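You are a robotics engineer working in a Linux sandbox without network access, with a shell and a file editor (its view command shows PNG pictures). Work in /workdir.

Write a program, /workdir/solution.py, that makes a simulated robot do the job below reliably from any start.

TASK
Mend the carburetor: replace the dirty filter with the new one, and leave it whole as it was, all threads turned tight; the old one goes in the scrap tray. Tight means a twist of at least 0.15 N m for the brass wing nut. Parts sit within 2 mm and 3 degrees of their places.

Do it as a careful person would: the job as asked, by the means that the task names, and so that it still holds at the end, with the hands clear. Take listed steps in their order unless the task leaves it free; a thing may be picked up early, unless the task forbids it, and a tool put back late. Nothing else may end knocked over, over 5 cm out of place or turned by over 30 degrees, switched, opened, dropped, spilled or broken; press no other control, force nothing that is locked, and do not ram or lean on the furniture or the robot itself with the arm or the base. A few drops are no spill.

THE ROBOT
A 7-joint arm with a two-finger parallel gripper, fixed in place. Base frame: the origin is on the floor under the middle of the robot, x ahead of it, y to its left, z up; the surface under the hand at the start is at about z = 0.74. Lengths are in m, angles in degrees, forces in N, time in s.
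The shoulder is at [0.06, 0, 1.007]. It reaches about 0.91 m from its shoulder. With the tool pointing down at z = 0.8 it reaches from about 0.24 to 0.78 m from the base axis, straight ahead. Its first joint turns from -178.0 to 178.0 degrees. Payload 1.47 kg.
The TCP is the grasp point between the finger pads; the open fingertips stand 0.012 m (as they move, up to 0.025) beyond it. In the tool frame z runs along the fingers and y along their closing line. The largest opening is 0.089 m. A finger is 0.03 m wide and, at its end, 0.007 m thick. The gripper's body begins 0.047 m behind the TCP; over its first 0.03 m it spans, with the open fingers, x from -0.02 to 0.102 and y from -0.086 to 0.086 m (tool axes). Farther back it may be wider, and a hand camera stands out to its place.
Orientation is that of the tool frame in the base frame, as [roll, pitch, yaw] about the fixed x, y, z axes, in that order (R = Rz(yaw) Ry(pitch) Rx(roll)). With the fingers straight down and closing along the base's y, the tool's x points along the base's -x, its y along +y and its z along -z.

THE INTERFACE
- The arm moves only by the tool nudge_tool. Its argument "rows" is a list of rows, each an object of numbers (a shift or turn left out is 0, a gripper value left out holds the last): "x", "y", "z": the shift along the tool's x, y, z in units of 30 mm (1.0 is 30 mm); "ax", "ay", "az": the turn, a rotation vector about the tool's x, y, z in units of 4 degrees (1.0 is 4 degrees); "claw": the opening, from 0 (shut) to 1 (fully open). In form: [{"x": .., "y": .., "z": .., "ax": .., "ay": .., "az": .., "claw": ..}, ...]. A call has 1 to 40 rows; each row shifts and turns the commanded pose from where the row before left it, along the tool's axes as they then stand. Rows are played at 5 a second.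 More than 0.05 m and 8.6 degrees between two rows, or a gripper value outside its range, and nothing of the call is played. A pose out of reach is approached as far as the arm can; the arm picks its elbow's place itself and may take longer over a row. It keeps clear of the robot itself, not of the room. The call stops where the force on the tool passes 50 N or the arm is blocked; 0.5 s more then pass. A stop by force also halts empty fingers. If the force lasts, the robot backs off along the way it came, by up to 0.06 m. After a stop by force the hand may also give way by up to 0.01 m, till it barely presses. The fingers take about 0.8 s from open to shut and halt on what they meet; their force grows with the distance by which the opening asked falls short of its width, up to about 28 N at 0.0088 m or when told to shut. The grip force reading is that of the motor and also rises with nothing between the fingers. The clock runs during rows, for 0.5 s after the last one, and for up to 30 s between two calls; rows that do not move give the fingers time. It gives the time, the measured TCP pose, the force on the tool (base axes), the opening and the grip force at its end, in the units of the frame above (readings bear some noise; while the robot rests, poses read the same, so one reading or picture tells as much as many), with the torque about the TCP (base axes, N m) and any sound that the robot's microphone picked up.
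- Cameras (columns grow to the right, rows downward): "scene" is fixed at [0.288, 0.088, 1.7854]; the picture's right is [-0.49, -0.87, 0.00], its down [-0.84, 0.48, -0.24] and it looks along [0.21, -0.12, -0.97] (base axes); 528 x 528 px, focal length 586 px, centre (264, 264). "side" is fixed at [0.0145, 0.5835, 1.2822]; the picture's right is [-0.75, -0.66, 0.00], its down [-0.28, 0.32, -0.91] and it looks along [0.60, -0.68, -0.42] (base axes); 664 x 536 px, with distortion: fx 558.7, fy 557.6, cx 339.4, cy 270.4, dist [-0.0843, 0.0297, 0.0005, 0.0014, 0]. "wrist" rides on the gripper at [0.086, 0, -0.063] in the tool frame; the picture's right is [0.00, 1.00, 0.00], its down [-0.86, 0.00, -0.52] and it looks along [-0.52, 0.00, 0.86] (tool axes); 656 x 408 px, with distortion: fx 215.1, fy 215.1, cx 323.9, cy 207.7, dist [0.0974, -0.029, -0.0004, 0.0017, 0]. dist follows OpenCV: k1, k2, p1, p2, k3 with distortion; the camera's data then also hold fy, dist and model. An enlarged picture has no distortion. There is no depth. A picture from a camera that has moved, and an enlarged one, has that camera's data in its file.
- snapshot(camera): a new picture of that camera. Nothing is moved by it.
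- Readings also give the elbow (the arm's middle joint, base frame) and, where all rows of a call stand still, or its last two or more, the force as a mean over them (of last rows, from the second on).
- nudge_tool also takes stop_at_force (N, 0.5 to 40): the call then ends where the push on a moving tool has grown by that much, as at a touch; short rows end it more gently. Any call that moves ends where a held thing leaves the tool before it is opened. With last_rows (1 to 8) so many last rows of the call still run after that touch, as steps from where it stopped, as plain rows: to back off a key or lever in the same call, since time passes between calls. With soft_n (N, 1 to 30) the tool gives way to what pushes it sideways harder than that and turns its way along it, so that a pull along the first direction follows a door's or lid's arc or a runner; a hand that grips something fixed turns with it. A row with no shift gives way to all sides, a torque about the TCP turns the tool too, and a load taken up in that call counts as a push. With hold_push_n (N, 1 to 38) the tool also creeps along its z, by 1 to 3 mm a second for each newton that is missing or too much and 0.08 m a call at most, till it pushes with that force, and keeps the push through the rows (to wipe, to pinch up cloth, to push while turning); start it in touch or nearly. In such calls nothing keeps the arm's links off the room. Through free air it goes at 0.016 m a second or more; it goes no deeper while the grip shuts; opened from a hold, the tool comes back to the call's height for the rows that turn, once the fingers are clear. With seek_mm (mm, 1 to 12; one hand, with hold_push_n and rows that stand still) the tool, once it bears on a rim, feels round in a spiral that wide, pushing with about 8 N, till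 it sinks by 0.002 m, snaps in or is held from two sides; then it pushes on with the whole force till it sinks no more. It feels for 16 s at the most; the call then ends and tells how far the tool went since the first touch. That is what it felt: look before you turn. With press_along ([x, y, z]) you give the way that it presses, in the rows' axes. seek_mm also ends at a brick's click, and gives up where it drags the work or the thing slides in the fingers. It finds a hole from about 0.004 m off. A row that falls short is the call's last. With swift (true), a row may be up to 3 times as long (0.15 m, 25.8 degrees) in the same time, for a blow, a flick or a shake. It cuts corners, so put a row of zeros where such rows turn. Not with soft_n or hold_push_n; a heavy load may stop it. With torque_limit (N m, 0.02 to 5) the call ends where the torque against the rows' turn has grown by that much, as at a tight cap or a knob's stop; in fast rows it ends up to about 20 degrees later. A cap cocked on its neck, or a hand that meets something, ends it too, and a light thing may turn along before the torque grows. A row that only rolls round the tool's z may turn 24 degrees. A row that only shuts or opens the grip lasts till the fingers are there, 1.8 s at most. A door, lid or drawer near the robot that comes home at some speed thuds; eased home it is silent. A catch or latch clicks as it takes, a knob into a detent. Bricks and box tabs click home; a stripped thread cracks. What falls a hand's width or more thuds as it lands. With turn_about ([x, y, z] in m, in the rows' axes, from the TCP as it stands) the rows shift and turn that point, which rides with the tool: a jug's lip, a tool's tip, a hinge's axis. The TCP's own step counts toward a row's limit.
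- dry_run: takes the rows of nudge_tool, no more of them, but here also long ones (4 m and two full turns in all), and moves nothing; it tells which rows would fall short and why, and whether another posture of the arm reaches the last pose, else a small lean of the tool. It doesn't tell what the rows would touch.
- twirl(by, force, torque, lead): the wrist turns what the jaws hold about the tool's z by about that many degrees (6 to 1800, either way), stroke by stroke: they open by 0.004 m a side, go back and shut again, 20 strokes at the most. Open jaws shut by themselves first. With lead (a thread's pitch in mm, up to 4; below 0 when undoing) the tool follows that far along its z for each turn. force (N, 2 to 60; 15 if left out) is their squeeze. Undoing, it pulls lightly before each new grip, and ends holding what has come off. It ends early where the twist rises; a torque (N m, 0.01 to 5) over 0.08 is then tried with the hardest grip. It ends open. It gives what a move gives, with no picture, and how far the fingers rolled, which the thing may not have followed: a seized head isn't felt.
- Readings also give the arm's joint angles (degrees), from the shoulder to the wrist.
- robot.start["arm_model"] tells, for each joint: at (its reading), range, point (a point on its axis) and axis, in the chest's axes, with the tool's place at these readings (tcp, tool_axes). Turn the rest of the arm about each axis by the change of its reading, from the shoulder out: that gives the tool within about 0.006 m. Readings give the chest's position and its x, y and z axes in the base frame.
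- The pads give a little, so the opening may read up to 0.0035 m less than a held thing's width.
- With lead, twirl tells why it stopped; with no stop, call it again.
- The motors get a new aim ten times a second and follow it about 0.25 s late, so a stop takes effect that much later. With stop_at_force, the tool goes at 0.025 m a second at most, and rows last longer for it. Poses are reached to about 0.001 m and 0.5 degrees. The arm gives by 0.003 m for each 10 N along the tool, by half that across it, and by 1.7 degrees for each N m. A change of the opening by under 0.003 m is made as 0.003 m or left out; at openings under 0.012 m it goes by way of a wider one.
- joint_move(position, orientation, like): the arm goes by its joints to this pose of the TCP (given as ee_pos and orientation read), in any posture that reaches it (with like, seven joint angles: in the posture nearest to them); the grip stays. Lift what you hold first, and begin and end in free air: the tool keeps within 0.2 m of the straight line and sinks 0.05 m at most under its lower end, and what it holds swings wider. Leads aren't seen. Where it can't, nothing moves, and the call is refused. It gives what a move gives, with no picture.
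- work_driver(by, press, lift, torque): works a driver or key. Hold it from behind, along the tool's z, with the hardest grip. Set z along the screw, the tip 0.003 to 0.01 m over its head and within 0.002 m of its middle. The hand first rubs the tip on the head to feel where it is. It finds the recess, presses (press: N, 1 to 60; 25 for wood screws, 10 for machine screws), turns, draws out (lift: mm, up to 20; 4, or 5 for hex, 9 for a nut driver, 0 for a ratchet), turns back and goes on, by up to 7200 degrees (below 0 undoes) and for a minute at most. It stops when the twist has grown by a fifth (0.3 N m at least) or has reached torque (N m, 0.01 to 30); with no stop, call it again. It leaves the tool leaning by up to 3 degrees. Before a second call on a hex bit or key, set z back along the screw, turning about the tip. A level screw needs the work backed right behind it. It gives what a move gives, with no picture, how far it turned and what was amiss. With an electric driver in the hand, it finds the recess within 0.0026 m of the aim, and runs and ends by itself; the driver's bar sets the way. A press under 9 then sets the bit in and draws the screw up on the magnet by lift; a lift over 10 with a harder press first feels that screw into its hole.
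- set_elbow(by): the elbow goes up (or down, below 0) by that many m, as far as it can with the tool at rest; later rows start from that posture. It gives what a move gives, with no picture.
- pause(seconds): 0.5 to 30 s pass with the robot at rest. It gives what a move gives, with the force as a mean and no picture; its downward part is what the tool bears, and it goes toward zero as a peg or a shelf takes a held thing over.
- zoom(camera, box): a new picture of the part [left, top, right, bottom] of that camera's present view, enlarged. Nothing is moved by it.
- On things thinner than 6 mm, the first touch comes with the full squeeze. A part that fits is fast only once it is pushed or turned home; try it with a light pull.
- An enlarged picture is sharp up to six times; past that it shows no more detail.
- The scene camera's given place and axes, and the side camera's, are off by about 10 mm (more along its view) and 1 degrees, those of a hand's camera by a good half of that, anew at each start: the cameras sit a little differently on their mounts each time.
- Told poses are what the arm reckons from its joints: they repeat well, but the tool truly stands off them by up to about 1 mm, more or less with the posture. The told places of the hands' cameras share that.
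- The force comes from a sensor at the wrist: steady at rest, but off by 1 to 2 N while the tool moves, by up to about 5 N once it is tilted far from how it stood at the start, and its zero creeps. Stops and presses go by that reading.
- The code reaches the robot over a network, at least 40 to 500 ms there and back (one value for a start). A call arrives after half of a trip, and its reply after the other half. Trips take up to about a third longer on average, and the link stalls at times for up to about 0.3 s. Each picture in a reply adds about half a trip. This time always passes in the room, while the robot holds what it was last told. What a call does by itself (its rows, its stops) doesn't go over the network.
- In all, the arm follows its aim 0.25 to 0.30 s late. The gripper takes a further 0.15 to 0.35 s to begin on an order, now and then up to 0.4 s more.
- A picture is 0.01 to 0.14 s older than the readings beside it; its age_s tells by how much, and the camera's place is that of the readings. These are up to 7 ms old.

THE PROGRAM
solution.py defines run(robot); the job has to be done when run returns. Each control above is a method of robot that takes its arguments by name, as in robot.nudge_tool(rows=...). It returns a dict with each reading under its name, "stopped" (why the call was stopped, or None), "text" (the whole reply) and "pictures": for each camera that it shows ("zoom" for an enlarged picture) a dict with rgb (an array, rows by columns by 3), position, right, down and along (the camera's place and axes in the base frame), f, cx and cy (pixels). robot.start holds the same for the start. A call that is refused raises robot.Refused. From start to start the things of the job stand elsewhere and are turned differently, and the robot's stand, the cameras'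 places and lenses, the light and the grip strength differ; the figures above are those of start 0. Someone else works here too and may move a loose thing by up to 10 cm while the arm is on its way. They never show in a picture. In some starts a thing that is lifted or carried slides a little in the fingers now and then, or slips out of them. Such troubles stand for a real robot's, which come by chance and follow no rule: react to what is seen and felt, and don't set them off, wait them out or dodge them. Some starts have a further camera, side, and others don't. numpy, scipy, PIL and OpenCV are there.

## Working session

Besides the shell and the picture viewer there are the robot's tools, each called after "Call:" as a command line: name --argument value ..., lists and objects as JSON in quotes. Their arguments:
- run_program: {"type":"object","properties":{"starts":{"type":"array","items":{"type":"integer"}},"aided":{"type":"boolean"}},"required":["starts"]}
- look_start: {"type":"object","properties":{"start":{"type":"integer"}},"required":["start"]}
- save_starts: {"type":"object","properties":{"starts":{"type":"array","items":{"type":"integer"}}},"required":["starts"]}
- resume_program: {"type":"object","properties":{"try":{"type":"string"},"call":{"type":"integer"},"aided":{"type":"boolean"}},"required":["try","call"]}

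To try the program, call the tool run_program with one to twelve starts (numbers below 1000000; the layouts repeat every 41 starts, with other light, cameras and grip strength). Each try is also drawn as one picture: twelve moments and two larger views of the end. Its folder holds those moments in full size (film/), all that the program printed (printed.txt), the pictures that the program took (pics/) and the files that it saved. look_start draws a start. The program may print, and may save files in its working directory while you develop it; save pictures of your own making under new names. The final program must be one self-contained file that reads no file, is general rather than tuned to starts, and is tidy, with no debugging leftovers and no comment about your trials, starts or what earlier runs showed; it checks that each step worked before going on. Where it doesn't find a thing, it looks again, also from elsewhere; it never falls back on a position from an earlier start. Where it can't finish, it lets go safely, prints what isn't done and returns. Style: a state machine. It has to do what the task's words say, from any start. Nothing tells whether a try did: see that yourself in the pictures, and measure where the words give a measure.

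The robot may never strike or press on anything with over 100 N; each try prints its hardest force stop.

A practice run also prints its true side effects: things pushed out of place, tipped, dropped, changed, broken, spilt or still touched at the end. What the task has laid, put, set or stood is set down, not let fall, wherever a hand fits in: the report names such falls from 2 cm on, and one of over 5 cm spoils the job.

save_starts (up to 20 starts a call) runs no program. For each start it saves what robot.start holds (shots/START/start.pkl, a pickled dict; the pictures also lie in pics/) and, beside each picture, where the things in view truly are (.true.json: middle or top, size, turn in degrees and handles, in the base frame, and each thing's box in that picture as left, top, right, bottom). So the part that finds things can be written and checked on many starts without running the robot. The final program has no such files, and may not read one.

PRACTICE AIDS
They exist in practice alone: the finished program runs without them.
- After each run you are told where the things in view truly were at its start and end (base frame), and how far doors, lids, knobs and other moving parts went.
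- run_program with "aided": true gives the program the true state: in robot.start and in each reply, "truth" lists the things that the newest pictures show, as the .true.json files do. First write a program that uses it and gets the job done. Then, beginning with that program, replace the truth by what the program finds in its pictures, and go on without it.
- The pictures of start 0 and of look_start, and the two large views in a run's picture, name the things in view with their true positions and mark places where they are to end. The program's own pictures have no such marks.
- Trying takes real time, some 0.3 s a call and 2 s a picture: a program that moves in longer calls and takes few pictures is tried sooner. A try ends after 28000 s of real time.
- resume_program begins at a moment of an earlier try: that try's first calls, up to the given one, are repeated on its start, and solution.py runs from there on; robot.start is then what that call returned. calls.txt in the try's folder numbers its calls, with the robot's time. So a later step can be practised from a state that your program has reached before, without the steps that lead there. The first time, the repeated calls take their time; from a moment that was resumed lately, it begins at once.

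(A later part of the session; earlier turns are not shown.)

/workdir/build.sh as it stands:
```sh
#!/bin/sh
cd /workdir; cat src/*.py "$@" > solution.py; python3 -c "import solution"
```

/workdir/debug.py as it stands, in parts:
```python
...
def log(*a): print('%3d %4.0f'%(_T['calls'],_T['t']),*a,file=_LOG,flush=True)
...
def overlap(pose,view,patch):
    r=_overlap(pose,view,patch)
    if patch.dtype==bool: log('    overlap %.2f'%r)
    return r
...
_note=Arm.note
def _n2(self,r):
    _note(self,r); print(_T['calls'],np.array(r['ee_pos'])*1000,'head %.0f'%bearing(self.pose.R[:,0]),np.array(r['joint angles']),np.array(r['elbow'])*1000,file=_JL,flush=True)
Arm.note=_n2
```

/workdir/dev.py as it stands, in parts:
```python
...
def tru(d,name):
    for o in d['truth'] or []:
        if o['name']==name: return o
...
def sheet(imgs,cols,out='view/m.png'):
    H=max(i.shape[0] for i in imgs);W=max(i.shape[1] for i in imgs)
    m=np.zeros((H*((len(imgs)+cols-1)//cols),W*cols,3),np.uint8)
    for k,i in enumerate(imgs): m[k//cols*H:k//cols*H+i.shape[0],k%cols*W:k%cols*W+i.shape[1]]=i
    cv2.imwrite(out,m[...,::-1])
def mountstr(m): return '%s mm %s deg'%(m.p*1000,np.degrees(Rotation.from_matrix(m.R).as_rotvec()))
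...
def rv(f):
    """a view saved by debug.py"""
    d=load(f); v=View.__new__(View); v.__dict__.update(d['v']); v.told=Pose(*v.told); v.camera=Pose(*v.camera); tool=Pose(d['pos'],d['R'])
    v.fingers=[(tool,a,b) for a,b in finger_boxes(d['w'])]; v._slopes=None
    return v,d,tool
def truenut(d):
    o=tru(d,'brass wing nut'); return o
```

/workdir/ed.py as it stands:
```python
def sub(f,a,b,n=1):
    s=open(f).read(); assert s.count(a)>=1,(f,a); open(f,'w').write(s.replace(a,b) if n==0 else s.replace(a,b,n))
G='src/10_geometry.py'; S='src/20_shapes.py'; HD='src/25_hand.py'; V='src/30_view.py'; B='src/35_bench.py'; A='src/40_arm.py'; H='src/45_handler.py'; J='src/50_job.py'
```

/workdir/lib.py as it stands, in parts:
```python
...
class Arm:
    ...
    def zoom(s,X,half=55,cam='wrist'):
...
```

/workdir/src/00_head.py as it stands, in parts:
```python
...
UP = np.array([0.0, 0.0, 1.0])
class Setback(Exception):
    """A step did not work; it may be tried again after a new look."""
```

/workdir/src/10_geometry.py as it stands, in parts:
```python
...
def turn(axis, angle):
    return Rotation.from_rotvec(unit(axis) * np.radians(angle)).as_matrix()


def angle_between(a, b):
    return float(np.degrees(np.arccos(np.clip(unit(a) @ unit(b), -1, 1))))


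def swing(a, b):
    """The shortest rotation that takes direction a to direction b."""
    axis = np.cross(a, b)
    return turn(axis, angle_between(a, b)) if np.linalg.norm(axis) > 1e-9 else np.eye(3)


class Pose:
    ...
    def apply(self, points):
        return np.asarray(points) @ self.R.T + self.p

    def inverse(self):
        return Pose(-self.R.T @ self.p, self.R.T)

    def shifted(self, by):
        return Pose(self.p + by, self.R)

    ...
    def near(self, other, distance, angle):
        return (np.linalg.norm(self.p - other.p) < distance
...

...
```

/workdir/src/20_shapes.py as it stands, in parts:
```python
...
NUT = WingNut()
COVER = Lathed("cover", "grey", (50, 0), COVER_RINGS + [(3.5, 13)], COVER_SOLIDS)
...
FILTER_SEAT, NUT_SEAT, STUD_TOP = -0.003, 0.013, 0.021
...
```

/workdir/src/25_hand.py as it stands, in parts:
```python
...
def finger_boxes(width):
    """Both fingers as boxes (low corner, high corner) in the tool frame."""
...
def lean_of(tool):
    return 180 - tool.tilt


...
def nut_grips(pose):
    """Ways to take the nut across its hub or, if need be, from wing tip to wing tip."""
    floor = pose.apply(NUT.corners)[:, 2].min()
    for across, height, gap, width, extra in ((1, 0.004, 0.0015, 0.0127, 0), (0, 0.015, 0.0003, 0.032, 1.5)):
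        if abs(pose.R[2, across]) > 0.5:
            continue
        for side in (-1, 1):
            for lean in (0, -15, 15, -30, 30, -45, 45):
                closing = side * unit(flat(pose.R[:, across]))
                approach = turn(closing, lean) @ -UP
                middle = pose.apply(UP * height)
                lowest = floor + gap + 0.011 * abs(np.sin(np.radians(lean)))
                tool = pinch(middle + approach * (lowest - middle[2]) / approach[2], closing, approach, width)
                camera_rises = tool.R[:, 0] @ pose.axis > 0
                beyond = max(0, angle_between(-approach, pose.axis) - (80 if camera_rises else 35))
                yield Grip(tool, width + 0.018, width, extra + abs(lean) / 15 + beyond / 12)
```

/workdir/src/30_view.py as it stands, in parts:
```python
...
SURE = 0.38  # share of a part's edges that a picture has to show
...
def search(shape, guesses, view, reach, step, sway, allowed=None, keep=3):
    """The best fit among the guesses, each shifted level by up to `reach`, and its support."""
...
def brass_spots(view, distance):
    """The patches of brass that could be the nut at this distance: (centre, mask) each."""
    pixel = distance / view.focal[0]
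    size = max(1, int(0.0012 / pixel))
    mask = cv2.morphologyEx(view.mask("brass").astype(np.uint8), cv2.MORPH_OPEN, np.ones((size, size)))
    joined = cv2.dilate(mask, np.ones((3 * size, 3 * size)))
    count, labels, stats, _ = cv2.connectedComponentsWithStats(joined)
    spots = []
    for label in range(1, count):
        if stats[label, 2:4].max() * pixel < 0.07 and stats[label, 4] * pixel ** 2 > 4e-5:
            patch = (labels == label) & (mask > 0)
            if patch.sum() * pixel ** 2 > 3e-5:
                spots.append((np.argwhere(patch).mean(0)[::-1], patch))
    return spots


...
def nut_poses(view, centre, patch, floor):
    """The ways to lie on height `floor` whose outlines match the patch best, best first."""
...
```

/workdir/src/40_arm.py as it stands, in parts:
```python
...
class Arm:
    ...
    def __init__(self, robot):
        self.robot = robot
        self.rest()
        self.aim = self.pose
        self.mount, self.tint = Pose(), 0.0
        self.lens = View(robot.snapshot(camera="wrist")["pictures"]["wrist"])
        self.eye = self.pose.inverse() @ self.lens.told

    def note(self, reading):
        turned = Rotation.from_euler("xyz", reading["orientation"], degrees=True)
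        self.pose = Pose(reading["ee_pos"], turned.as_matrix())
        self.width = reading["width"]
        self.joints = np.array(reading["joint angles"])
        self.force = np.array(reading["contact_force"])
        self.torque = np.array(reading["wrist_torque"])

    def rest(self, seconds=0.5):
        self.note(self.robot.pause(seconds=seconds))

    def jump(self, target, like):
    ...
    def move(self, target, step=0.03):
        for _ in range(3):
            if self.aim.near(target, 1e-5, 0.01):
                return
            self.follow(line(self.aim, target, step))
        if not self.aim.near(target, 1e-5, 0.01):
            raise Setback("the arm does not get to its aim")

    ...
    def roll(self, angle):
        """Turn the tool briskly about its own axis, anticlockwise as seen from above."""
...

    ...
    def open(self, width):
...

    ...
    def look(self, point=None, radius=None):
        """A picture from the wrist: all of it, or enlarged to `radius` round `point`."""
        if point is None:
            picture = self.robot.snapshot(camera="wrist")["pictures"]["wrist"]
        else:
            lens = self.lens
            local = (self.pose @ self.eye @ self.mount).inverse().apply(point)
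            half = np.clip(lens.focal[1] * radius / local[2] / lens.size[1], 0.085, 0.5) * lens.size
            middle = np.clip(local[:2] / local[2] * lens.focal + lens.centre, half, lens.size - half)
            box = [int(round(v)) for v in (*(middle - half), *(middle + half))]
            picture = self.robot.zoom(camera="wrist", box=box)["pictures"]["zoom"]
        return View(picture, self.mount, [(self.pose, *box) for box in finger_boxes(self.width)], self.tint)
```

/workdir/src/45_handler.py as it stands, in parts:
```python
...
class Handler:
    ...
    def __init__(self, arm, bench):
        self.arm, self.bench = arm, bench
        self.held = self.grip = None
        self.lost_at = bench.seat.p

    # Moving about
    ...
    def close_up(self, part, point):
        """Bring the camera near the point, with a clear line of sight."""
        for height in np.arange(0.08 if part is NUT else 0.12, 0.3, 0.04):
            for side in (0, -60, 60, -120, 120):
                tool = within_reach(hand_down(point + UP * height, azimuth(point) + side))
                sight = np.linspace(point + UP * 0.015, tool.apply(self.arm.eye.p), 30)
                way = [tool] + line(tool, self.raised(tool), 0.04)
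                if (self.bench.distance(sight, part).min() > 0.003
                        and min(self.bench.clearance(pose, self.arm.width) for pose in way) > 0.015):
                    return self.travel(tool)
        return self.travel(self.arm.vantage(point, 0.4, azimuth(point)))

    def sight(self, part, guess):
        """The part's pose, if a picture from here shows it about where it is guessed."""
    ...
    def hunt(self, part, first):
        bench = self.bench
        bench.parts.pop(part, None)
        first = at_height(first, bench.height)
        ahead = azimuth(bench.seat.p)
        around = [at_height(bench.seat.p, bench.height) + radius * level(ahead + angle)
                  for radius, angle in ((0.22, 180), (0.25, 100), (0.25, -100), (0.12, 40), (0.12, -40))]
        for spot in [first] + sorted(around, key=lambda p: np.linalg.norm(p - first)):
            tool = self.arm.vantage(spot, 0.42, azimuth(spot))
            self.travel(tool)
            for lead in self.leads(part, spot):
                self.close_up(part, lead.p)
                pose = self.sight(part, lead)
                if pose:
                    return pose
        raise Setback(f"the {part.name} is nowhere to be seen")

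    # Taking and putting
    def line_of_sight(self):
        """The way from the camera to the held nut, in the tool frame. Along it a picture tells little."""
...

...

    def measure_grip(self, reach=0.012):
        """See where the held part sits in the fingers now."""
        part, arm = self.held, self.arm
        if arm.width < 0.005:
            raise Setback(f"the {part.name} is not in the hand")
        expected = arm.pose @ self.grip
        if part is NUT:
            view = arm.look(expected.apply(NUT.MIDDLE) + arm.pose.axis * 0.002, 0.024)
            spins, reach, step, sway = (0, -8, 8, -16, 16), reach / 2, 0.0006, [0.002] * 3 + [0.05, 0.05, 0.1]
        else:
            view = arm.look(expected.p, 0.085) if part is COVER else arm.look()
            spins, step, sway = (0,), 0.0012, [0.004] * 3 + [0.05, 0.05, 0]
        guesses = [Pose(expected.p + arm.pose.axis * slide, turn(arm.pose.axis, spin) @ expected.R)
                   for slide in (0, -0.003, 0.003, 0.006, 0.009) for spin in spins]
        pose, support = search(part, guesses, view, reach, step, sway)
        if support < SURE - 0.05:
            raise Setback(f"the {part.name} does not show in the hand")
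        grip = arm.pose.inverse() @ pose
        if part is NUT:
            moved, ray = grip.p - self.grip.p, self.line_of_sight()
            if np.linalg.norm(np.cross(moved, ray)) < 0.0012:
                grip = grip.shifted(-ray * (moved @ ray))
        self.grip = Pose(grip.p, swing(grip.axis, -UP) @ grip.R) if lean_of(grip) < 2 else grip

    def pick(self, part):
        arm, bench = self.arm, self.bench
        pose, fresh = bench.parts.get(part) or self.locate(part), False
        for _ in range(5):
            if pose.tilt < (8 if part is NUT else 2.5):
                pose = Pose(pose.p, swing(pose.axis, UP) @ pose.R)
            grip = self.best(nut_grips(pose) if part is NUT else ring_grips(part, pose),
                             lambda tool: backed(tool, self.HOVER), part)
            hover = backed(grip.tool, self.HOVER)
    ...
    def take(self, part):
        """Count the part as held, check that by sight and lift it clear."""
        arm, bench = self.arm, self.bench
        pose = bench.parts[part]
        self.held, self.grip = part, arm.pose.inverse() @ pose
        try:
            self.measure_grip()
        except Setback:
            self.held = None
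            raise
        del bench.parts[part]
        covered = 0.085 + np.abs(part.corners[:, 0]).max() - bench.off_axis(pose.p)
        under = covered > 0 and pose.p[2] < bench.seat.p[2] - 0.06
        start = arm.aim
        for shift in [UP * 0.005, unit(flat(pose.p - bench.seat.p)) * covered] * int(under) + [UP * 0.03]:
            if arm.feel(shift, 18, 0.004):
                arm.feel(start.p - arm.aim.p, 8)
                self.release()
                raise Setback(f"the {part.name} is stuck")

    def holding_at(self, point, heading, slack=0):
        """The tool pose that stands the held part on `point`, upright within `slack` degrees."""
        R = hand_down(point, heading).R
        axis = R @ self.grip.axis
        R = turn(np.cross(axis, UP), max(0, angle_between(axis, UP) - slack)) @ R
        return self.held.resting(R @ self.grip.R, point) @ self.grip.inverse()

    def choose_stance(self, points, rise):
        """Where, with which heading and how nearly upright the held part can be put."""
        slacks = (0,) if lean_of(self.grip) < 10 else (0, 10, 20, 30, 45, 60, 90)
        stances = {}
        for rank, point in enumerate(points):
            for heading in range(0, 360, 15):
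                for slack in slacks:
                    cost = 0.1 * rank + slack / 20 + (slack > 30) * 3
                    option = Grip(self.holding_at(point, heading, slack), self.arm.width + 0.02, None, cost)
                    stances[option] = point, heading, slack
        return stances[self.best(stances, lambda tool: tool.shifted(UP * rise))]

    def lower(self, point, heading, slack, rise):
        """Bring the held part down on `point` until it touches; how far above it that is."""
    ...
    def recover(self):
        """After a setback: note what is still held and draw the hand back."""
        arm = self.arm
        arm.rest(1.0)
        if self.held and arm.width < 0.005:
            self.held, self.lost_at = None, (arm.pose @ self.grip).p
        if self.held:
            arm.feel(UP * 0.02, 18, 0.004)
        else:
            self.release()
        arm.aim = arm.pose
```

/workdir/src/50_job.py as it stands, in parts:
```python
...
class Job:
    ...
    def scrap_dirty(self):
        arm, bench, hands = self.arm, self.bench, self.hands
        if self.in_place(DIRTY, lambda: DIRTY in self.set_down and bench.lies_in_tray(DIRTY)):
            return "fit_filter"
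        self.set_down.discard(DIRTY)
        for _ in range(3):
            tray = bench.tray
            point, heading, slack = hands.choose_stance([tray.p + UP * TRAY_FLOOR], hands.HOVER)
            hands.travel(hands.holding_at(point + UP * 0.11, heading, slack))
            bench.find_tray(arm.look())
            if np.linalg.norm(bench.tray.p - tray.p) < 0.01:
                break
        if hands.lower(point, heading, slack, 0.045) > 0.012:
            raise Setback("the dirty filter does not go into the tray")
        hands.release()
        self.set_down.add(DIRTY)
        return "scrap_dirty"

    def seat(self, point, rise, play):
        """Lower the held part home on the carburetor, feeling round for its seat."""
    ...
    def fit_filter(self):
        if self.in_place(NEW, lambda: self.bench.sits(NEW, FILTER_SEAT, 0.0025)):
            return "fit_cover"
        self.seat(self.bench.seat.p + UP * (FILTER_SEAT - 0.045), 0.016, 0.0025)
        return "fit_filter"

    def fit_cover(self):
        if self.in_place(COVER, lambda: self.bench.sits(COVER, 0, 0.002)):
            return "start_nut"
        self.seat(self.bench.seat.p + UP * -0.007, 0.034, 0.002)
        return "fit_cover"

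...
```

View /workdir/view/m.png

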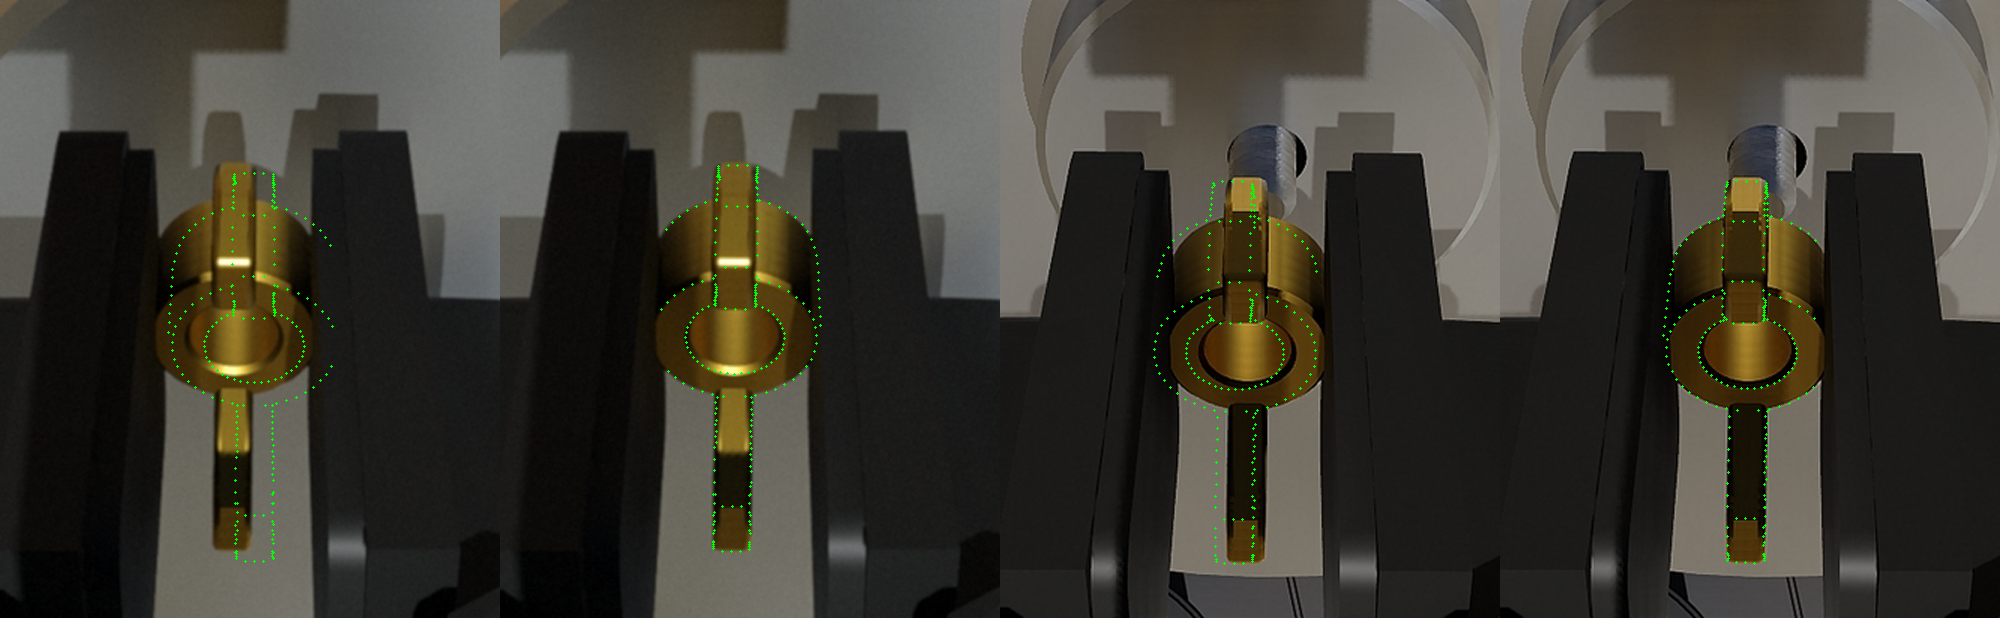

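```bash
cd /workdir && cat > t10.py <<'EOF'
from dev import *
for r in ('020_start5','020_start6'):
  for f in sorted(glob.glob('runs/%s/v*.pkl'%r))[9:40:2]+['runs/020_start5/v308.pkl']*(r[-1]=='5'):
    v,d,tool=rv(f); e=tool.inverse()@v.told
    print(f[-8:-4],e.p*1000,np.degrees(Rotation.from_matrix(e.R).as_euler('xyz')), mountstr(v.told.inverse()@v.camera) if f.endswith('308.pkl') else '')
EOF
python3 t10.py; sed -n 304,310p runs/020_start5/calls.txt; grep -n "^30[3-8] " runs/020_start5/joints.txt | cut -c1-120
```

```text
v030 [ 85.59   0.46 -63.28] [-31.04   0.    89.96] 
v124 [ 86.13  -0.35 -63.15] [-31.17   0.03  89.89] 
v141 [ 85.52   0.39 -62.7 ] [-31.17   0.06  89.95] 
v147 [ 85.39   1.29 -60.6 ] [-31.32   0.04  90.04] 
v162 [ 86.16   0.71 -62.75] [-31.12   0.06  89.96] 
v175 [ 85.48   0.33 -63.28] [-31.03  -0.03  89.9 ] 
v184 [ 85.66   0.66 -62.85] [-31.07   0.11  89.99] 
v194 [ 85.87   0.82 -62.95] [-31.05  -0.04  89.96] 
v209 [ 85.32   0.26 -61.9 ] [-31.17   0.01  89.95] 
v222 [ 85.4    0.42 -62.9 ] [-31.09   0.01  89.95] 
v240 [ 85.78   0.65 -62.9 ] [-31.07   0.04  89.95] 
v247 [ 85.53   0.45 -62.65] [-31.1    0.08  89.96] 
v263 [ 85.97   0.9  -63.09] [-31.11   0.03  89.98] 
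v270 [ 85.74   0.85 -63.15] [-31.02   0.01  89.96] 
v280 [ 85.61   0.48 -62.75] [-31.09   0.01  90.  ] 
v290 [ 86.4   1.2 -63.2] [-31.05  -0.09  89.93] 
v308 [ 86.3   -1.12 -62.6 ] [-31.2    0.03  89.93] [  2.11   3.27 -10.55] mm [0.11 0.31 0.06] deg
v030 [ 86.17  -0.58 -63.09] [-31.12  -0.01  90.06] 
v125 [ 86.42   0.22 -63.25] [-31.09   0.06  90.04] 
v142 [ 86.74  -0.59 -62.8 ] [-31.14  -0.01  89.97] 
v148 [ 86.21  -0.75 -61.65] [-31.28  -0.03  90.  ] 
v164 [ 86.34  -1.06 -62.75] [-31.13  -0.08  89.99] 
v169 [ 86.31  -0.56 -63.05] [-31.06  -0.04  90.01] 
v185 [ 85.64  -0.78 -62.71] [-31.16  -0.08  89.98] 
v198 [ 86.3   -0.22 -62.84] [-31.14  -0.05  90.03] 
v210 [ 86.31  -0.74 -62.75] [-31.15  -0.06  90.02] 
v220 [ 85.76  -0.69 -63.1 ] [-31.14   0.01  90.03] 
v235 [ 86.63  -0.49 -62.4 ] [-31.11  -0.09  89.98] 
v248 [ 86.52  -0.62 -63.  ] [-31.09  -0.01  90.01] 
v266 [ 86.31  -0.7  -63.45] [-31.1   -0.06  90.02] 
v273 [ 85.78  -0.96 -62.8 ] [-31.06   0.    89.97] 
v287 [ 86.01  -0.76 -62.75] [-31.12  -0.01  90.  ] 
v300 [ 85.68  -0.54 -62.9 ] [-31.21   0.02  90.  ] 
304 493.6 s nudge_tool
305 495.4 s nudge_tool
306 499.2 s nudge_tool
307 500.3 s nudge_tool
308 500.4 s zoom
309 502.6 s pause
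310 504.4 s nudge_tool
261:304 [ 431.3 -212.8  797.2] head -13 [-36.    9.3   6.1 137.4  -1.7  33.3 -15.8] [ 143.1  -54.  1288.1]
262:305 [ 431.3 -212.8  956.6] head -13 [-35.3  -7.2   5.2 126.6   0.8  60.6 -17.7] [  75.    -4.8 1304. ]
263:306 [ 530.3 -306.5  956.5] head 107 [ -38.8   18.1    6.6   95.6   -2.2   66.4 -138.9] [ 172.9  -82.9 1269. ]
264:307 [ 530.  -306.3  921.4] head 107 [ -38.7   19.6    6.4   99.3   -2.4   61.1 -138.5] [ 179.  -88. 1265.]
```

```bash
cd /workdir && cat > solution.py <<'EOF'
import numpy as np
def run(robot):
    robot.joint_move(position=[0.5,0,1.1],orientation=[180,0,0],like=[0,0,0,90,0,90,0])
    for rows in ([{'z':0.66}]*7,[{'y':1,'az':2}]*6,[{'z':-1}]*4):
        r=robot.nudge_tool(rows=rows); print(r['t'],r['ee_pos'],r['orientation'])
        z=robot.zoom(camera='wrist',box=[200,100,400,225]); print(' zoom',z.get('t'),z.get('ee_pos'),z['pictures']['zoom']['position'])
        for i in range(3):
            r=robot.pause(seconds=0.5); print('  ',r['t'],r['ee_pos'],r['orientation'])
        z=robot.zoom(camera='wrist',box=[200,100,400,225]); print(' zoom',z['pictures']['zoom']['position'])
EOF
```

```text
(no output)
```

Call:
run_program --starts '[5]' --aided true

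```text
start 5: the program ran to its end; ended at 20 s after 19 calls; force stops 0; side effects: none; picture: runs/021_start5/film.png
truly, at the start (base frame, m): new filter middle [0.59, -0.044, 0.762], turned 34.0 degrees; air cleaner cover middle [0.573, -0.332, 0.886], turned -135.0 degrees; brass wing nut middle [0.573, -0.332, 0.905], turned -135.0 degrees; dirty filter middle [0.573, -0.332, 0.858], turned -135.0 degrees; scrap tray top [0.389, -0.516, 0.744], turned -135.0 degrees; scrap tray middle [0.389, -0.516, 0.755], turned -135.0 degrees
truly, at the end (base frame, m): new filter middle [0.59, -0.044, 0.762], turned 34.0 degrees; air cleaner cover middle [0.573, -0.332, 0.886], turned -135.0 degrees; brass wing nut middle [0.573, -0.332, 0.905], turned -135.0 degrees; dirty filter middle [0.573, -0.332, 0.858], turned -135.0 degrees; scrap tray top [0.389, -0.516, 0.744], turned -135.0 degrees
5.4 [0.4993, -0.0002, 0.9609] [179.9, 0.1, 0.0]
 zoom None None [ 5.8520e-01 -3.0000e-04  1.0236e+00]
   6.7 [0.4993, -0.0002, 0.9613] [179.9, 0.1, 0.0]
   7.8 [0.4993, -0.0002, 0.9613] [179.9, 0.1, 0.0]
   8.9 [0.4993, -0.0002, 0.9613] [179.9, 0.1, 0.0]
 zoom [ 5.8520e-01 -3.0000e-04  1.0241e+00]
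10.9 [0.4399, -0.1638, 0.9608] [180.0, -0.1, -48.1]
 zoom None None [ 0.4966 -0.2286  1.0243]
   12.3 [0.44, -0.164, 0.9612] [179.9, -0.2, -48.0]
   13.4 [0.44, -0.164, 0.9612] [179.9, -0.2, -48.0]
   14.5 [0.44, -0.164, 0.9612] [179.9, -0.2, -48.0]
 zoom [ 0.4969 -0.2283  1.0243]
16.1 [0.4398, -0.1641, 1.0811] [179.9, -0.2, -47.9]
 zoom None None [ 0.4968 -0.2279  1.1448]
   17.5 [0.4399, -0.1641, 1.0812] [179.9, -0.2, -48.0]
   18.6 [0.4399, -0.1641, 1.0812] [179.9, -0.2, -48.0]
   19.7 [0.4399, -0.1641, 1.0812] [179.9, -0.2, -48.0]
 zoom [ 0.497  -0.2281  1.1443]
```

```bash
cd /workdir && cat > t11.py <<'EOF'
from dev import *
import re
cases=[]
for lg in sorted(glob.glob('runs/0[12]*/log.txt')):
    last=None
    for l in open(lg):
        if 'search wing nut 25' in l:
            f=lg[:-7]+'v%03d.pkl'%int(l.split()[0])
            try: v,d,tool=rv(f)
            except Exception: continue
            o=truenut(d)
            if o and o['tilt']<10: cases.append(f)
cases=[c for i,c in enumerate(cases) if not re.search('015_start[2357]|020_start5',c) or i%5==0]
print(len(cases))
for name,spins,slides,step,keep,ylim in (('old',(0,-8,8,-16,16),(0,-0.003,0.003,0.006,0.009),0.0006,3,1),('y',(0,-5,5,-10,10,-15,15),(0,0.004,0.008),0.0006,6,0.0015),('y9',(0,-5,5,-10,10,-15,15),(0,0.004,0.008),0.0009,6,0.0015)):
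  out=[];t=time.time()
  for f in cases:
    v,d,tool=rv(f); tool=v.told@Pose([0.086,0,-0.063],Rotation.from_euler('xyz',[-31.1,0,90],degrees=True).as_matrix()).inverse()
    v.fingers=[(tool,a,b) for a,b in finger_boxes(d['w'])]
    e=tool@Pose([0,0,0.027],turn([1,0,0],180))
    guesses=[Pose(e.p+tool.axis*s,turn(tool.axis,sp)@e.R) for s in slides for sp in spins]
    p,s=search(NUT,guesses,v,0.006,step,[0.002]*3+[0.05,0.05,0.1],lambda pts:np.abs(tool.inverse().apply(pts)[:,1])<ylim,keep)
    out.append(s)
  print(name,np.sort(np.round(out,2))[:12],np.mean(out),(time.time()-t)/len(cases))
EOF
python3 t11.py
```

```text
53
old [0.25 0.26 0.35 0.49 0.5  0.51 0.52 0.53 0.53 0.53 0.53 0.53] 0.5552463712185465 0.5390861934086062
y [0.31 0.51 0.51 0.51 0.52 0.53 0.53 0.53 0.53 0.54 0.54 0.54] 0.5694270967500848 0.3199706032591046
y9 [0.23 0.24 0.24 0.27 0.27 0.28 0.3  0.3  0.34 0.37 0.38 0.41] 0.5165695214358198 0.27035806314000543
```

```bash
cd /workdir && sed -n '/FIT_FILTER/,/FIT_COVER/p' runs/020_start3/log.txt | grep -v "stop " | cut -c1-150 | head -50; cat > t10.py <<'EOF'
from dev import *
ims=[]
for f in ('020_start3/v259','020_start3/v267'):
    v,d,tool=rv('runs/%s.pkl'%f); print(tru(d,'new filter'))
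    ims.append(v.rgb)
sheet(ims,2)
EOF
python3 t10.py
```

```text
195  352 FIT_FILTER
198  360  jump [33.  22.1  2.3 90.2 -0.9 67.6  0.4] off 0.5
200  362   search new filter 3 0.02 sup 0.70 [537.  331.6 784.7] tilt 0.2 yaw -0 | err [-1.  -0.5  0.2] ttilt 0 (0.2s)
200  362  pick new filter
205  368   search new filter 3 0.02 sup 0.67 [536.8 331.6 784.4] tilt 0.2 yaw -0 | err [-1.3 -0.4 -0.1] ttilt 0 (0.2s)
210  377   search new filter 5 0.012 sup 0.60 [536.4 331.3 783.9] tilt 0.2 yaw -0 | err [-1.6 -0.7 -1.6] ttilt 0 (0.2s)
210  377  measure_grip [ -0.7 -60.7   0.7] lean 0.0 w 19.1
212  382    heard thud
212  382 !! SETBACK stopped in row 6: the held thing left the tool
212  382  recover
216  388 FIT_FILTER
216  388  hunt new filter 
218  390   search new filter 1 0.4 sup 0.70 [535.9 328.8 788. ] tilt 9.3 yaw 0 | err [-0.8  1.3  3.8] ttilt 0 (0.3s)
221  394   search new filter 3 0.02 sup 0.69 [535.2 330.3 784.6] tilt 0.2 yaw -0 | err [-0.9 -0.7  0.1] ttilt 0 (0.2s)
221  394  pick new filter
226  402   search new filter 3 0.02 sup 0.68 [535.1 330.4 784.1] tilt 0.2 yaw -0 | err [-1.  -0.6 -0.4] ttilt 0 (0.2s)
234  414   search new filter 5 0.012 sup 0.61 [534.  331.2 784. ] tilt 0.1 yaw -0 | err [-1.1 -0.8 -1.5] ttilt 0 (0.2s)
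234  414  measure_grip [ -1.4 -60.9   0.1] lean 0.0 w 18.8
236  418 !! SETBACK stopped in row 1: the held thing left the tool
236  418  recover
240  424 FIT_FILTER
240  424  hunt new filter 
243  427   search new filter 1 0.4 sup 0.71 [532.  330.4 787.1] tilt 9.2 yaw 0 | err [-1.1  1.   2.9] ttilt 0 (0.4s)
246  432   search new filter 3 0.02 sup 0.69 [532.  332.2 784.5] tilt 0.2 yaw -0 | err [-1.  -0.8  0. ] ttilt 0 (0.2s)
246  432  pick new filter
251  438   search new filter 3 0.02 sup 0.67 [531.9 332.4 784. ] tilt 0.2 yaw -0 | err [-1.2 -0.7 -0.5] ttilt 0 (0.2s)
259  451   search new filter 5 0.012 sup 0.59 [530.7 332.8 783.7] tilt 0.2 yaw -0 | err [-1.4 -0.3 -1.8] ttilt 0 (0.3s)
259  451  measure_grip [ -1.2 -61.    0.3] lean 0.0 w 18.8
267  462   search new filter 5 0.012 sup 0.31 [588.6  67.1 883.4] tilt 1.1 yaw -30 | err [-0.7 -2.6  2.9] ttilt 0 (0.4s)
267  462 !! SETBACK the new filter does not show in the hand
267  462  recover
269  467 FIT_FILTER
274  470   search new filter 5 0.012 sup 0.36 [590.8  68.4 885.2] tilt 0.8 yaw -30 | err [ 0.  -1.3  3.7] ttilt 1 (0.3s)
274  470  measure_grip [  0.1 -59.3  11.2] lean 0.0 w 18.8
279  478  lower [588.9  70.2 834.4] head 0 slack 0 -> 4.8 mm F [0.1 0.7 0.7]
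283  480   search new filter 5 0.012 sup 0.65 [588.4  71.5 890.1] tilt 0.2 yaw -30 | err [-1.6  0.6 -1.4] ttilt 0 (0.2s)
283  480  measure_grip [ -1.4 -60.7  16.3] lean 0.0 w 18.8
289  488  lower [590.1  70.2 834.4] head 0 slack 0 -> 1.9 mm F [-1.4  0.4  0.1]
292  493 FIT_FILTER
293  493   search new filter 3 0.02 sup 0.64 [589.2  69.7 878.9] tilt 0.4 yaw -30 | err [-0.9 -0.2 -1.6] ttilt 0 (0.2s)
293  493 FIT_COVER
{'name': 'new filter', 'centre': [0.532, 0.333, 0.763], 'size': [0.14, 0.14, 0.045], 'yaw': 52.0, 'tilt': 0, 'foot_top_z': [0.74, 0.785]}
{'name': 'new filter', 'centre': [0.589, 0.07, 0.858], 'size': [0.14, 0.14, 0.045], 'yaw': 23.0, 'tilt': 0, 'foot_top_z': [0.835, 0.88]}
```

View /workdir/view/m.png

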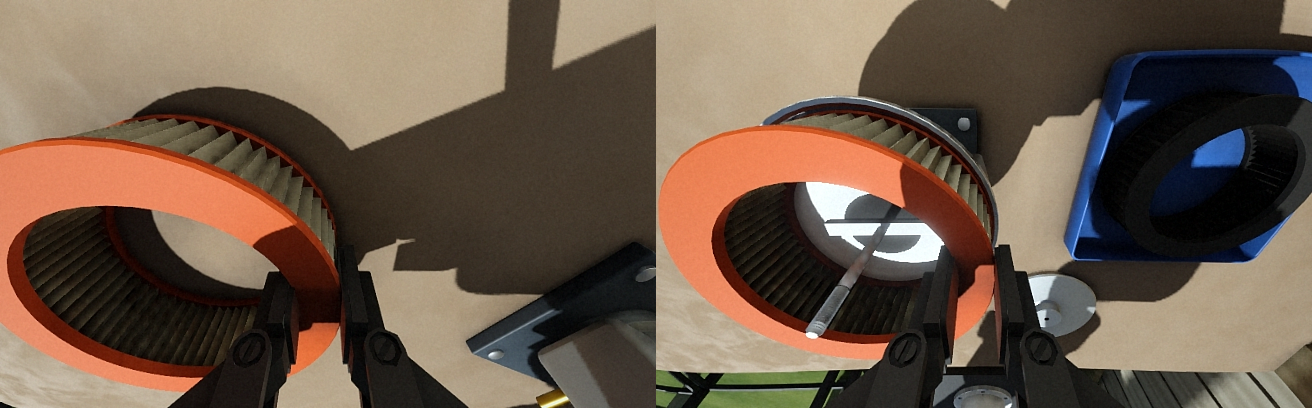

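```bash
cd /workdir && python3 - <<'EOF'
from ed import *
sub(A,'''        for _ in range(3):
            if self.pose.near(target, 0.0005, 0.25):
                break
''','''        for _ in range(3):
            self.rest()
            if self.pose.near(target, 0.0005, 0.25):
                break
''')
sub(A,'''    def rest(self, seconds=0.5):
        self.note(self.robot.pause(seconds=seconds))
''','''    def rest(self):
        """Let the arm come to a standstill after a move."""
        if not self.still:
            self.note(self.robot.pause(seconds=0.5), still=True)
''')
sub(A,'''    def note(self, reading):
''','''    def note(self, reading, still=False):
        self.still = still
''')
sub(A,'''        self.robot = robot
        self.rest()
''','''        self.robot, self.still = robot, False
        self.rest()
''')
sub(A,'''        if point is None:
            picture =''','''        self.rest()
        if point is None:
            picture =''')
sub(H,"        arm.rest(1.0)\n","        arm.rest()\n")
sub(H,"        arm.aim = arm.pose","        arm.rest()\n        arm.aim = arm.pose")
sub('debug.py',"def _n2(self,r):\n    _note(self,r);","def _n2(self,r,still=False):\n    _note(self,r,still);")

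s=open(H).read(); a=s.index("    def measure_grip("); b=s.index("    def pick(")
s=s[:a]+'''    def measure_grip(self):
        """See where the held part sits in the fingers now; a poor picture changes nothing."""
        part, arm = self.held, self.arm
        arm.rest()
        if arm.width < 0.005:
            raise Setback(f"the {part.name} is not in the hand")
        expected = arm.pose @ self.grip
        if part is NUT:
            view = arm.look(expected.apply(NUT.MIDDLE) + arm.pose.axis * 0.002, 0.024)
            guesses = [Pose(expected.p + arm.pose.axis * slide, turn(arm.pose.axis, spin) @ expected.R)
                       for slide in (0, 0.004, 0.008) for spin in range(-15, 16, 5)]
            pose, support = search(part, guesses, view, 0.006, 0.0005, [0.002] * 3 + [0.05, 0.05, 0.1],
                                   lambda points: np.abs(arm.pose.inverse().apply(points)[:, 1]) < 0.0015, 8)
        else:
            view = arm.look(expected.p, 0.085) if part is COVER else arm.look()
            guesses = [expected.shifted(arm.pose.axis * slide) for slide in np.arange(-0.009, 0.025, 0.003)]
            pose, support = search(part, guesses, view, 0.012, 0.0012, [0.004] * 3 + [0.05, 0.05, 0])
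        if support < SURE:
            return
        grip = arm.pose.inverse() @ pose
        if part is NUT:
            moved, ray = grip.p - self.grip.p, self.line_of_sight()
            if np.linalg.norm(np.cross(moved, ray)) < 0.0012:
                grip = grip.shifted(-ray * (moved @ ray))
        self.grip = Pose(grip.p, swing(grip.axis, -UP) @ grip.R) if lean_of(grip) < 2 else grip

'''+s[b:]
open(H,'w').write(s)
sub(H,'''        try:
            self.measure_grip()
        except Setback:
            self.held = None
            raise
        del bench.parts[part]
''','''        del bench.parts[part]
        self.measure_grip()
''')
sub(H,'''"""Count the part as held, check that by sight and lift it clear."""''','''"""Count the part as held and lift it clear."""''')
sub(V,'''    mask = cv2.morphologyEx(view.mask("brass").astype(np.uint8), cv2.MORPH_OPEN, np.ones((size, size)))
''','''    mask = view.mask("brass").astype(np.uint8)
    count, labels, stats, _ = cv2.connectedComponentsWithStats((view.rgb[..., :2].min(-1) > 230).astype(np.uint8))
    for label in np.flatnonzero((stats[:, 4] * pixel ** 2 < 2e-4) & (stats[:, 4] * pixel ** 2 > 5e-6)):
        glare = (labels == label).astype(np.uint8)
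        halo = cv2.dilate(glare, np.ones((7, 7)))
        if mask[halo > glare].mean() > 0.15:
            mask |= cv2.dilate(glare, np.ones((3, 3)))
    mask = cv2.morphologyEx(mask, cv2.MORPH_OPEN, np.ones((size, size)))
''')
sub(V,'''"""The patches of brass that could''','''"""The patches of brass, with any glare on them, that could''')
sub(H,'''            for side in (0, -60, 60, -120, 120):
                tool = within_reach''','''            for side in np.roll([0, -60, 60, -120, 120], -self.misses):
                tool = within_reach''')
sub(H,"        self.lost_at = bench.seat.p\n","        self.lost_at, self.misses = bench.seat.p, 0\n")
sub(H,'''                pose = self.sight(part, lead)
                if pose:
                    return pose
''','''                pose = self.sight(part, lead)
                self.misses = 0 if pose else self.misses + 1
                if pose:
                    return pose
''')
sub(HD,'''        if abs(pose.R[2, across]) > 0.5:
''','''        if abs(pose.R[2, across]) > 0.5 or (across and pose.tilt > 135):
''')
sub(HD,'''                beyond = max(0, angle_between(-approach, pose.axis) - (80 if camera_rises else 35))
''','''                beyond = max(0, angle_between(-approach, pose.axis) - (80 if camera_rises else 35))
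                beyond *= pose.tilt < 135
''')
sub(H,'''        R = turn(np.cross(axis, UP), max(0, angle_between(axis, UP) - slack)) @ R
''','''        about = np.cross(axis if lean_of(self.grip) < 150 else R[:, 0], UP)
        R = turn(about, max(0, angle_between(axis, UP) - slack)) @ R
''')
sub(H,'''        slacks = (0,) if lean_of(self.grip) < 10 else (0, 10, 20, 30, 45, 60, 90)
''','''        askew = lean_of(self.grip)
        slacks = (0,) if askew < 10 else (0, 10, 20, 30, 45, 60, 90) if askew < 135 else (140,)
''')
sub(J,"self.seat(self.bench.seat.p + UP * (FILTER_SEAT - 0.045), 0.016, 0.0025)","self.seat(self.bench.seat.p + UP * (FILTER_SEAT - 0.045), 0.035, 0.003)")
sub(J,"self.seat(self.bench.seat.p + UP * -0.007, 0.034, 0.002)","self.seat(self.bench.seat.p + UP * -0.007, 0.04, 0.002)")
sub(J,"hands.lower(point, heading, slack, 0.045)","hands.lower(point, heading, slack, hands.HOVER)")
EOF
./build.sh debug.py; cat > t10.py <<'EOF'
from dev import *
ims=[]
for f in ('020_start0/v141','020_start7/v151','016_start0/v296','020_start7/v147'):
    v,d,tool=rv('runs/%s.pkl'%f); o=truenut(d); sp=brass_spots(v,np.linalg.norm(v.camera.p-o['centre'])); print(len(sp))
    im=v.rgb.copy()
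    for c,p in sp: im[p]=im[p]//2+np.array([0,120,0],np.uint8)
    ims.append(im)
    c,p=max(sp,key=lambda s:s[1].sum())
    if f[-3:]!='147':
        g=nut_poses(v,c,p,0.74)[:12]; q,s=search(NUT,g,v,0.0015,0.0005,[0.003]*3+[0.2]*3,keep=6); print(q.apply(UP*.0085)*1000,o['centre'],q.tilt,s,overlap(q,v,p),q.R[2])
sheet(ims,2)
EOF
python3 t10.py
```

```text
1
[461.35 -84.32 748.57] [0.461, -0.084, 0.748] 178.26808519603335 0.4938580475866522 0.7050706905927134 [-0.03  0.01 -1.  ]
1
[397.04 145.79 746.56] [0.396, 0.145, 0.746] 89.92681290775178 0.5122627042171678 0.8863742145683035 [0.24 0.97 0.  ]
1
[426.88   5.17 746.49] [0.428, 0.004, 0.749] 1.109924240910551 0.6598292399522837 0.6117348786671496 [-0.01 -0.02  1.  ]
1
```

View /workdir/view/m.png

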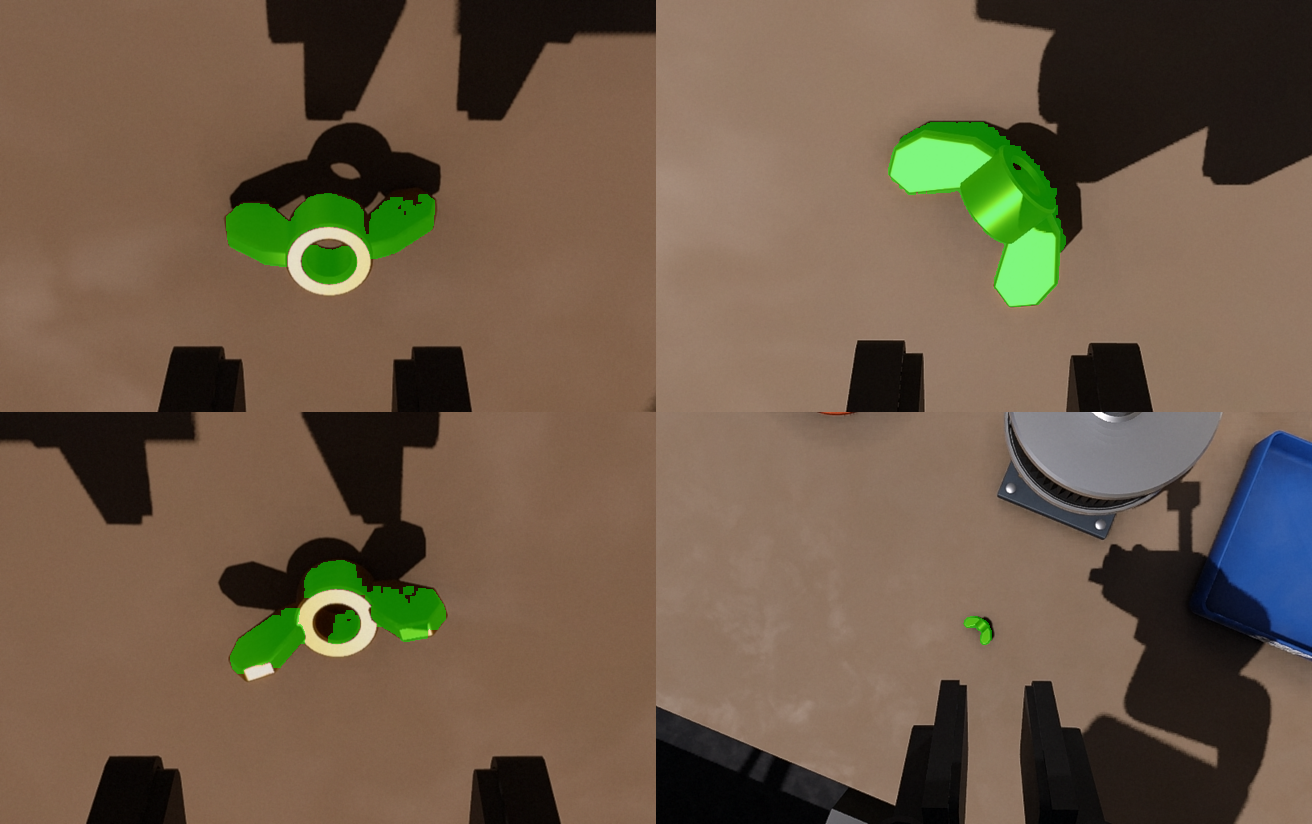

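```bash
cd /workdir && python3 - <<'EOF'
from ed import *
sub(V,'''    count, labels, stats, _ = cv2.connectedComponentsWithStats((view.rgb[..., :2].min(-1) > 230).astype(np.uint8))
''','''    light = view.rgb[..., :2].mean(-1)
    _, labels, stats, _ = cv2.connectedComponentsWithStats((light > max(180, 0.85 * light.max())).astype(np.uint8))
''')
EOF
./build.sh debug.py; python3 t10.py
```

```text
1
[461.29 -84.54 748.44] [0.461, -0.084, 0.748] 178.32845238131904 0.49355466621540217 0.8851982140441077 [ 0.02  0.02 -1.  ]
1
[397.04 145.79 746.56] [0.396, 0.145, 0.746] 89.87744015277359 0.514492422187727 0.8866980747978829 [0.24 0.97 0.  ]
1
[426.88   5.17 746.49] [0.428, 0.004, 0.749] 1.1104695789333525 0.6596687320549446 0.8599044309296264 [-0.01 -0.02  1.  ]
1
```

Call:
run_program --starts '[0,7,5,3]' --aided true

```text
start 0: the program ran to its end; ended at 2505 s after 1598 calls; force stops 0; side effects: none; picture: runs/022_start0/film.png
truly, at the start (base frame, m): new filter middle [0.499, 0.182, 0.762], turned 104.0 degrees; air cleaner cover middle [0.59, 0.02, 0.886], turned -90.0 degrees; brass wing nut middle [0.59, 0.02, 0.905], turned -90.0 degrees; dirty filter middle [0.59, 0.02, 0.858], turned -90.0 degrees; scrap tray top [0.59, -0.24, 0.744], turned -90.0 degrees; scrap tray middle [0.59, -0.24, 0.755], turned -90.0 degrees
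truly, at the end (base frame, m): new filter middle [0.59, 0.019, 0.858], turned 90.0 degrees; air cleaner cover middle [0.591, 0.02, 0.886], turned -101.0 degrees; brass wing nut middle [0.59, 0.02, 0.905], turned 64.0 degrees; dirty filter middle [0.59, -0.237, 0.766], turned -134.0 degrees; scrap tray top [0.59, -0.24, 0.744], turned -90.0 degrees; scrap tray middle [0.59, -0.24, 0.755], turned -90.0 degrees
While putting the cover back: stopped in row 3: the held thing left the tool
The wing nut is tight but not down on the cover.
While taking the cover off: stopped in row 1: the held thing left the tool
The wing nut is tight but not down on the cover.
While putting the wing nut aside: stopped in row 7: the held thing left the tool
While starting the wing nut on its stud: stopped in row 10: the held thing left the tool
Done: the new filter is in and the wing nut is tight (0.28 N m).

start 7: the program ran to its end; ended at 1032 s after 569 calls; force stops 0; side effects: none; picture: runs/022_start7/film.png
truly, at the start (base frame, m): new filter middle [0.611, 0.394, 0.762], turned 71.0 degrees; air cleaner cover middle [0.59, 0.12, 0.886], turned -90.0 degrees; brass wing nut middle [0.59, 0.12, 0.905], turned -90.0 degrees; dirty filter middle [0.59, 0.12, 0.858], turned -90.0 degrees; scrap tray top [0.59, -0.14, 0.744], turned -90.0 degrees; scrap tray middle [0.59, -0.14, 0.755], turned -90.0 degrees
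truly, at the end (base frame, m): new filter middle [0.59, 0.12, 0.858], turned 40.0 degrees; air cleaner cover middle [0.591, 0.12, 0.886], turned -87.0 degrees; brass wing nut middle [0.59, 0.12, 0.905], turned -87.0 degrees; dirty filter middle [0.591, -0.136, 0.766], turned -150.0 degrees; scrap tray top [0.59, -0.14, 0.744], turned -90.0 degrees; scrap tray middle [0.59, -0.14, 0.755], turned -90.0 degrees
While putting the cover back: stopped in row 8: the held thing left the tool
Done: the new filter is in and the wing nut is tight (0.33 N m).

start 5: the program ran to its end; ended at 1787 s after 1204 calls; force stops 0; side effects: none; picture: runs/022_start5/film.png
truly, at the start (base frame, m): new filter middle [0.59, -0.044, 0.762], turned 34.0 degrees; air cleaner cover middle [0.573, -0.332, 0.886], turned -135.0 degrees; brass wing nut middle [0.573, -0.332, 0.905], turned -135.0 degrees; dirty filter middle [0.573, -0.332, 0.858], turned -135.0 degrees; scrap tray top [0.389, -0.516, 0.744], turned -135.0 degrees; scrap tray middle [0.389, -0.516, 0.755], turned -135.0 degrees
truly, at the end (base frame, m): new filter middle [0.574, -0.333, 0.858], turned 5.0 degrees; air cleaner cover middle [0.573, -0.333, 0.886], turned -121.0 degrees; brass wing nut middle [0.454, -0.194, 0.749], turned -30.0 degrees; dirty filter middle [0.394, -0.513, 0.766], turned 164.0 degrees; scrap tray top [0.389, -0.516, 0.744], turned -135.0 degrees
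While putting the cover back: the fingers missed the cover
The wing nut is tight but not down on the cover.
While starting the wing nut on its stud: stopped in row 6: the held thing left the tool
While starting the wing nut on its stud: the wing nut does not stay where it was seen
While starting the wing nut on its stud: the wing nut does not stay where it was seen
While starting the wing nut on its stud: the wing nut does not stay where it was seen
Stopped: the wing nut does not stay where it was seen. Not done: starting the wing nut on its stud; tightening the wing nut; the final check

start 3: the program ran to its end; ended at 1009 s after 630 calls; force stops 0; side effects: none; picture: runs/022_start3/film.png
truly, at the start (base frame, m): new filter middle [0.538, 0.332, 0.762], turned 53.0 degrees; air cleaner cover middle [0.59, 0.07, 0.886], turned -90.0 degrees; brass wing nut middle [0.59, 0.07, 0.905], turned -90.0 degrees; dirty filter middle [0.59, 0.07, 0.858], turned -90.0 degrees; scrap tray top [0.59, -0.19, 0.744], turned -90.0 degrees
truly, at the end (base frame, m): new filter middle [0.591, 0.07, 0.858], turned 23.0 degrees; air cleaner cover middle [0.591, 0.07, 0.886], turned -90.0 degrees; brass wing nut middle [0.59, 0.07, 0.905], turned -75.0 degrees; dirty filter middle [0.591, -0.187, 0.766], turned -135.0 degrees; scrap tray top [0.59, -0.19, 0.744], turned -90.0 degrees; scrap tray middle [0.59, -0.19, 0.755], turned -90.0 degrees
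While putting the cover back: stopped in row 6: the held thing left the tool
Done: the new filter is in and the wing nut is tight (0.27 N m).
```

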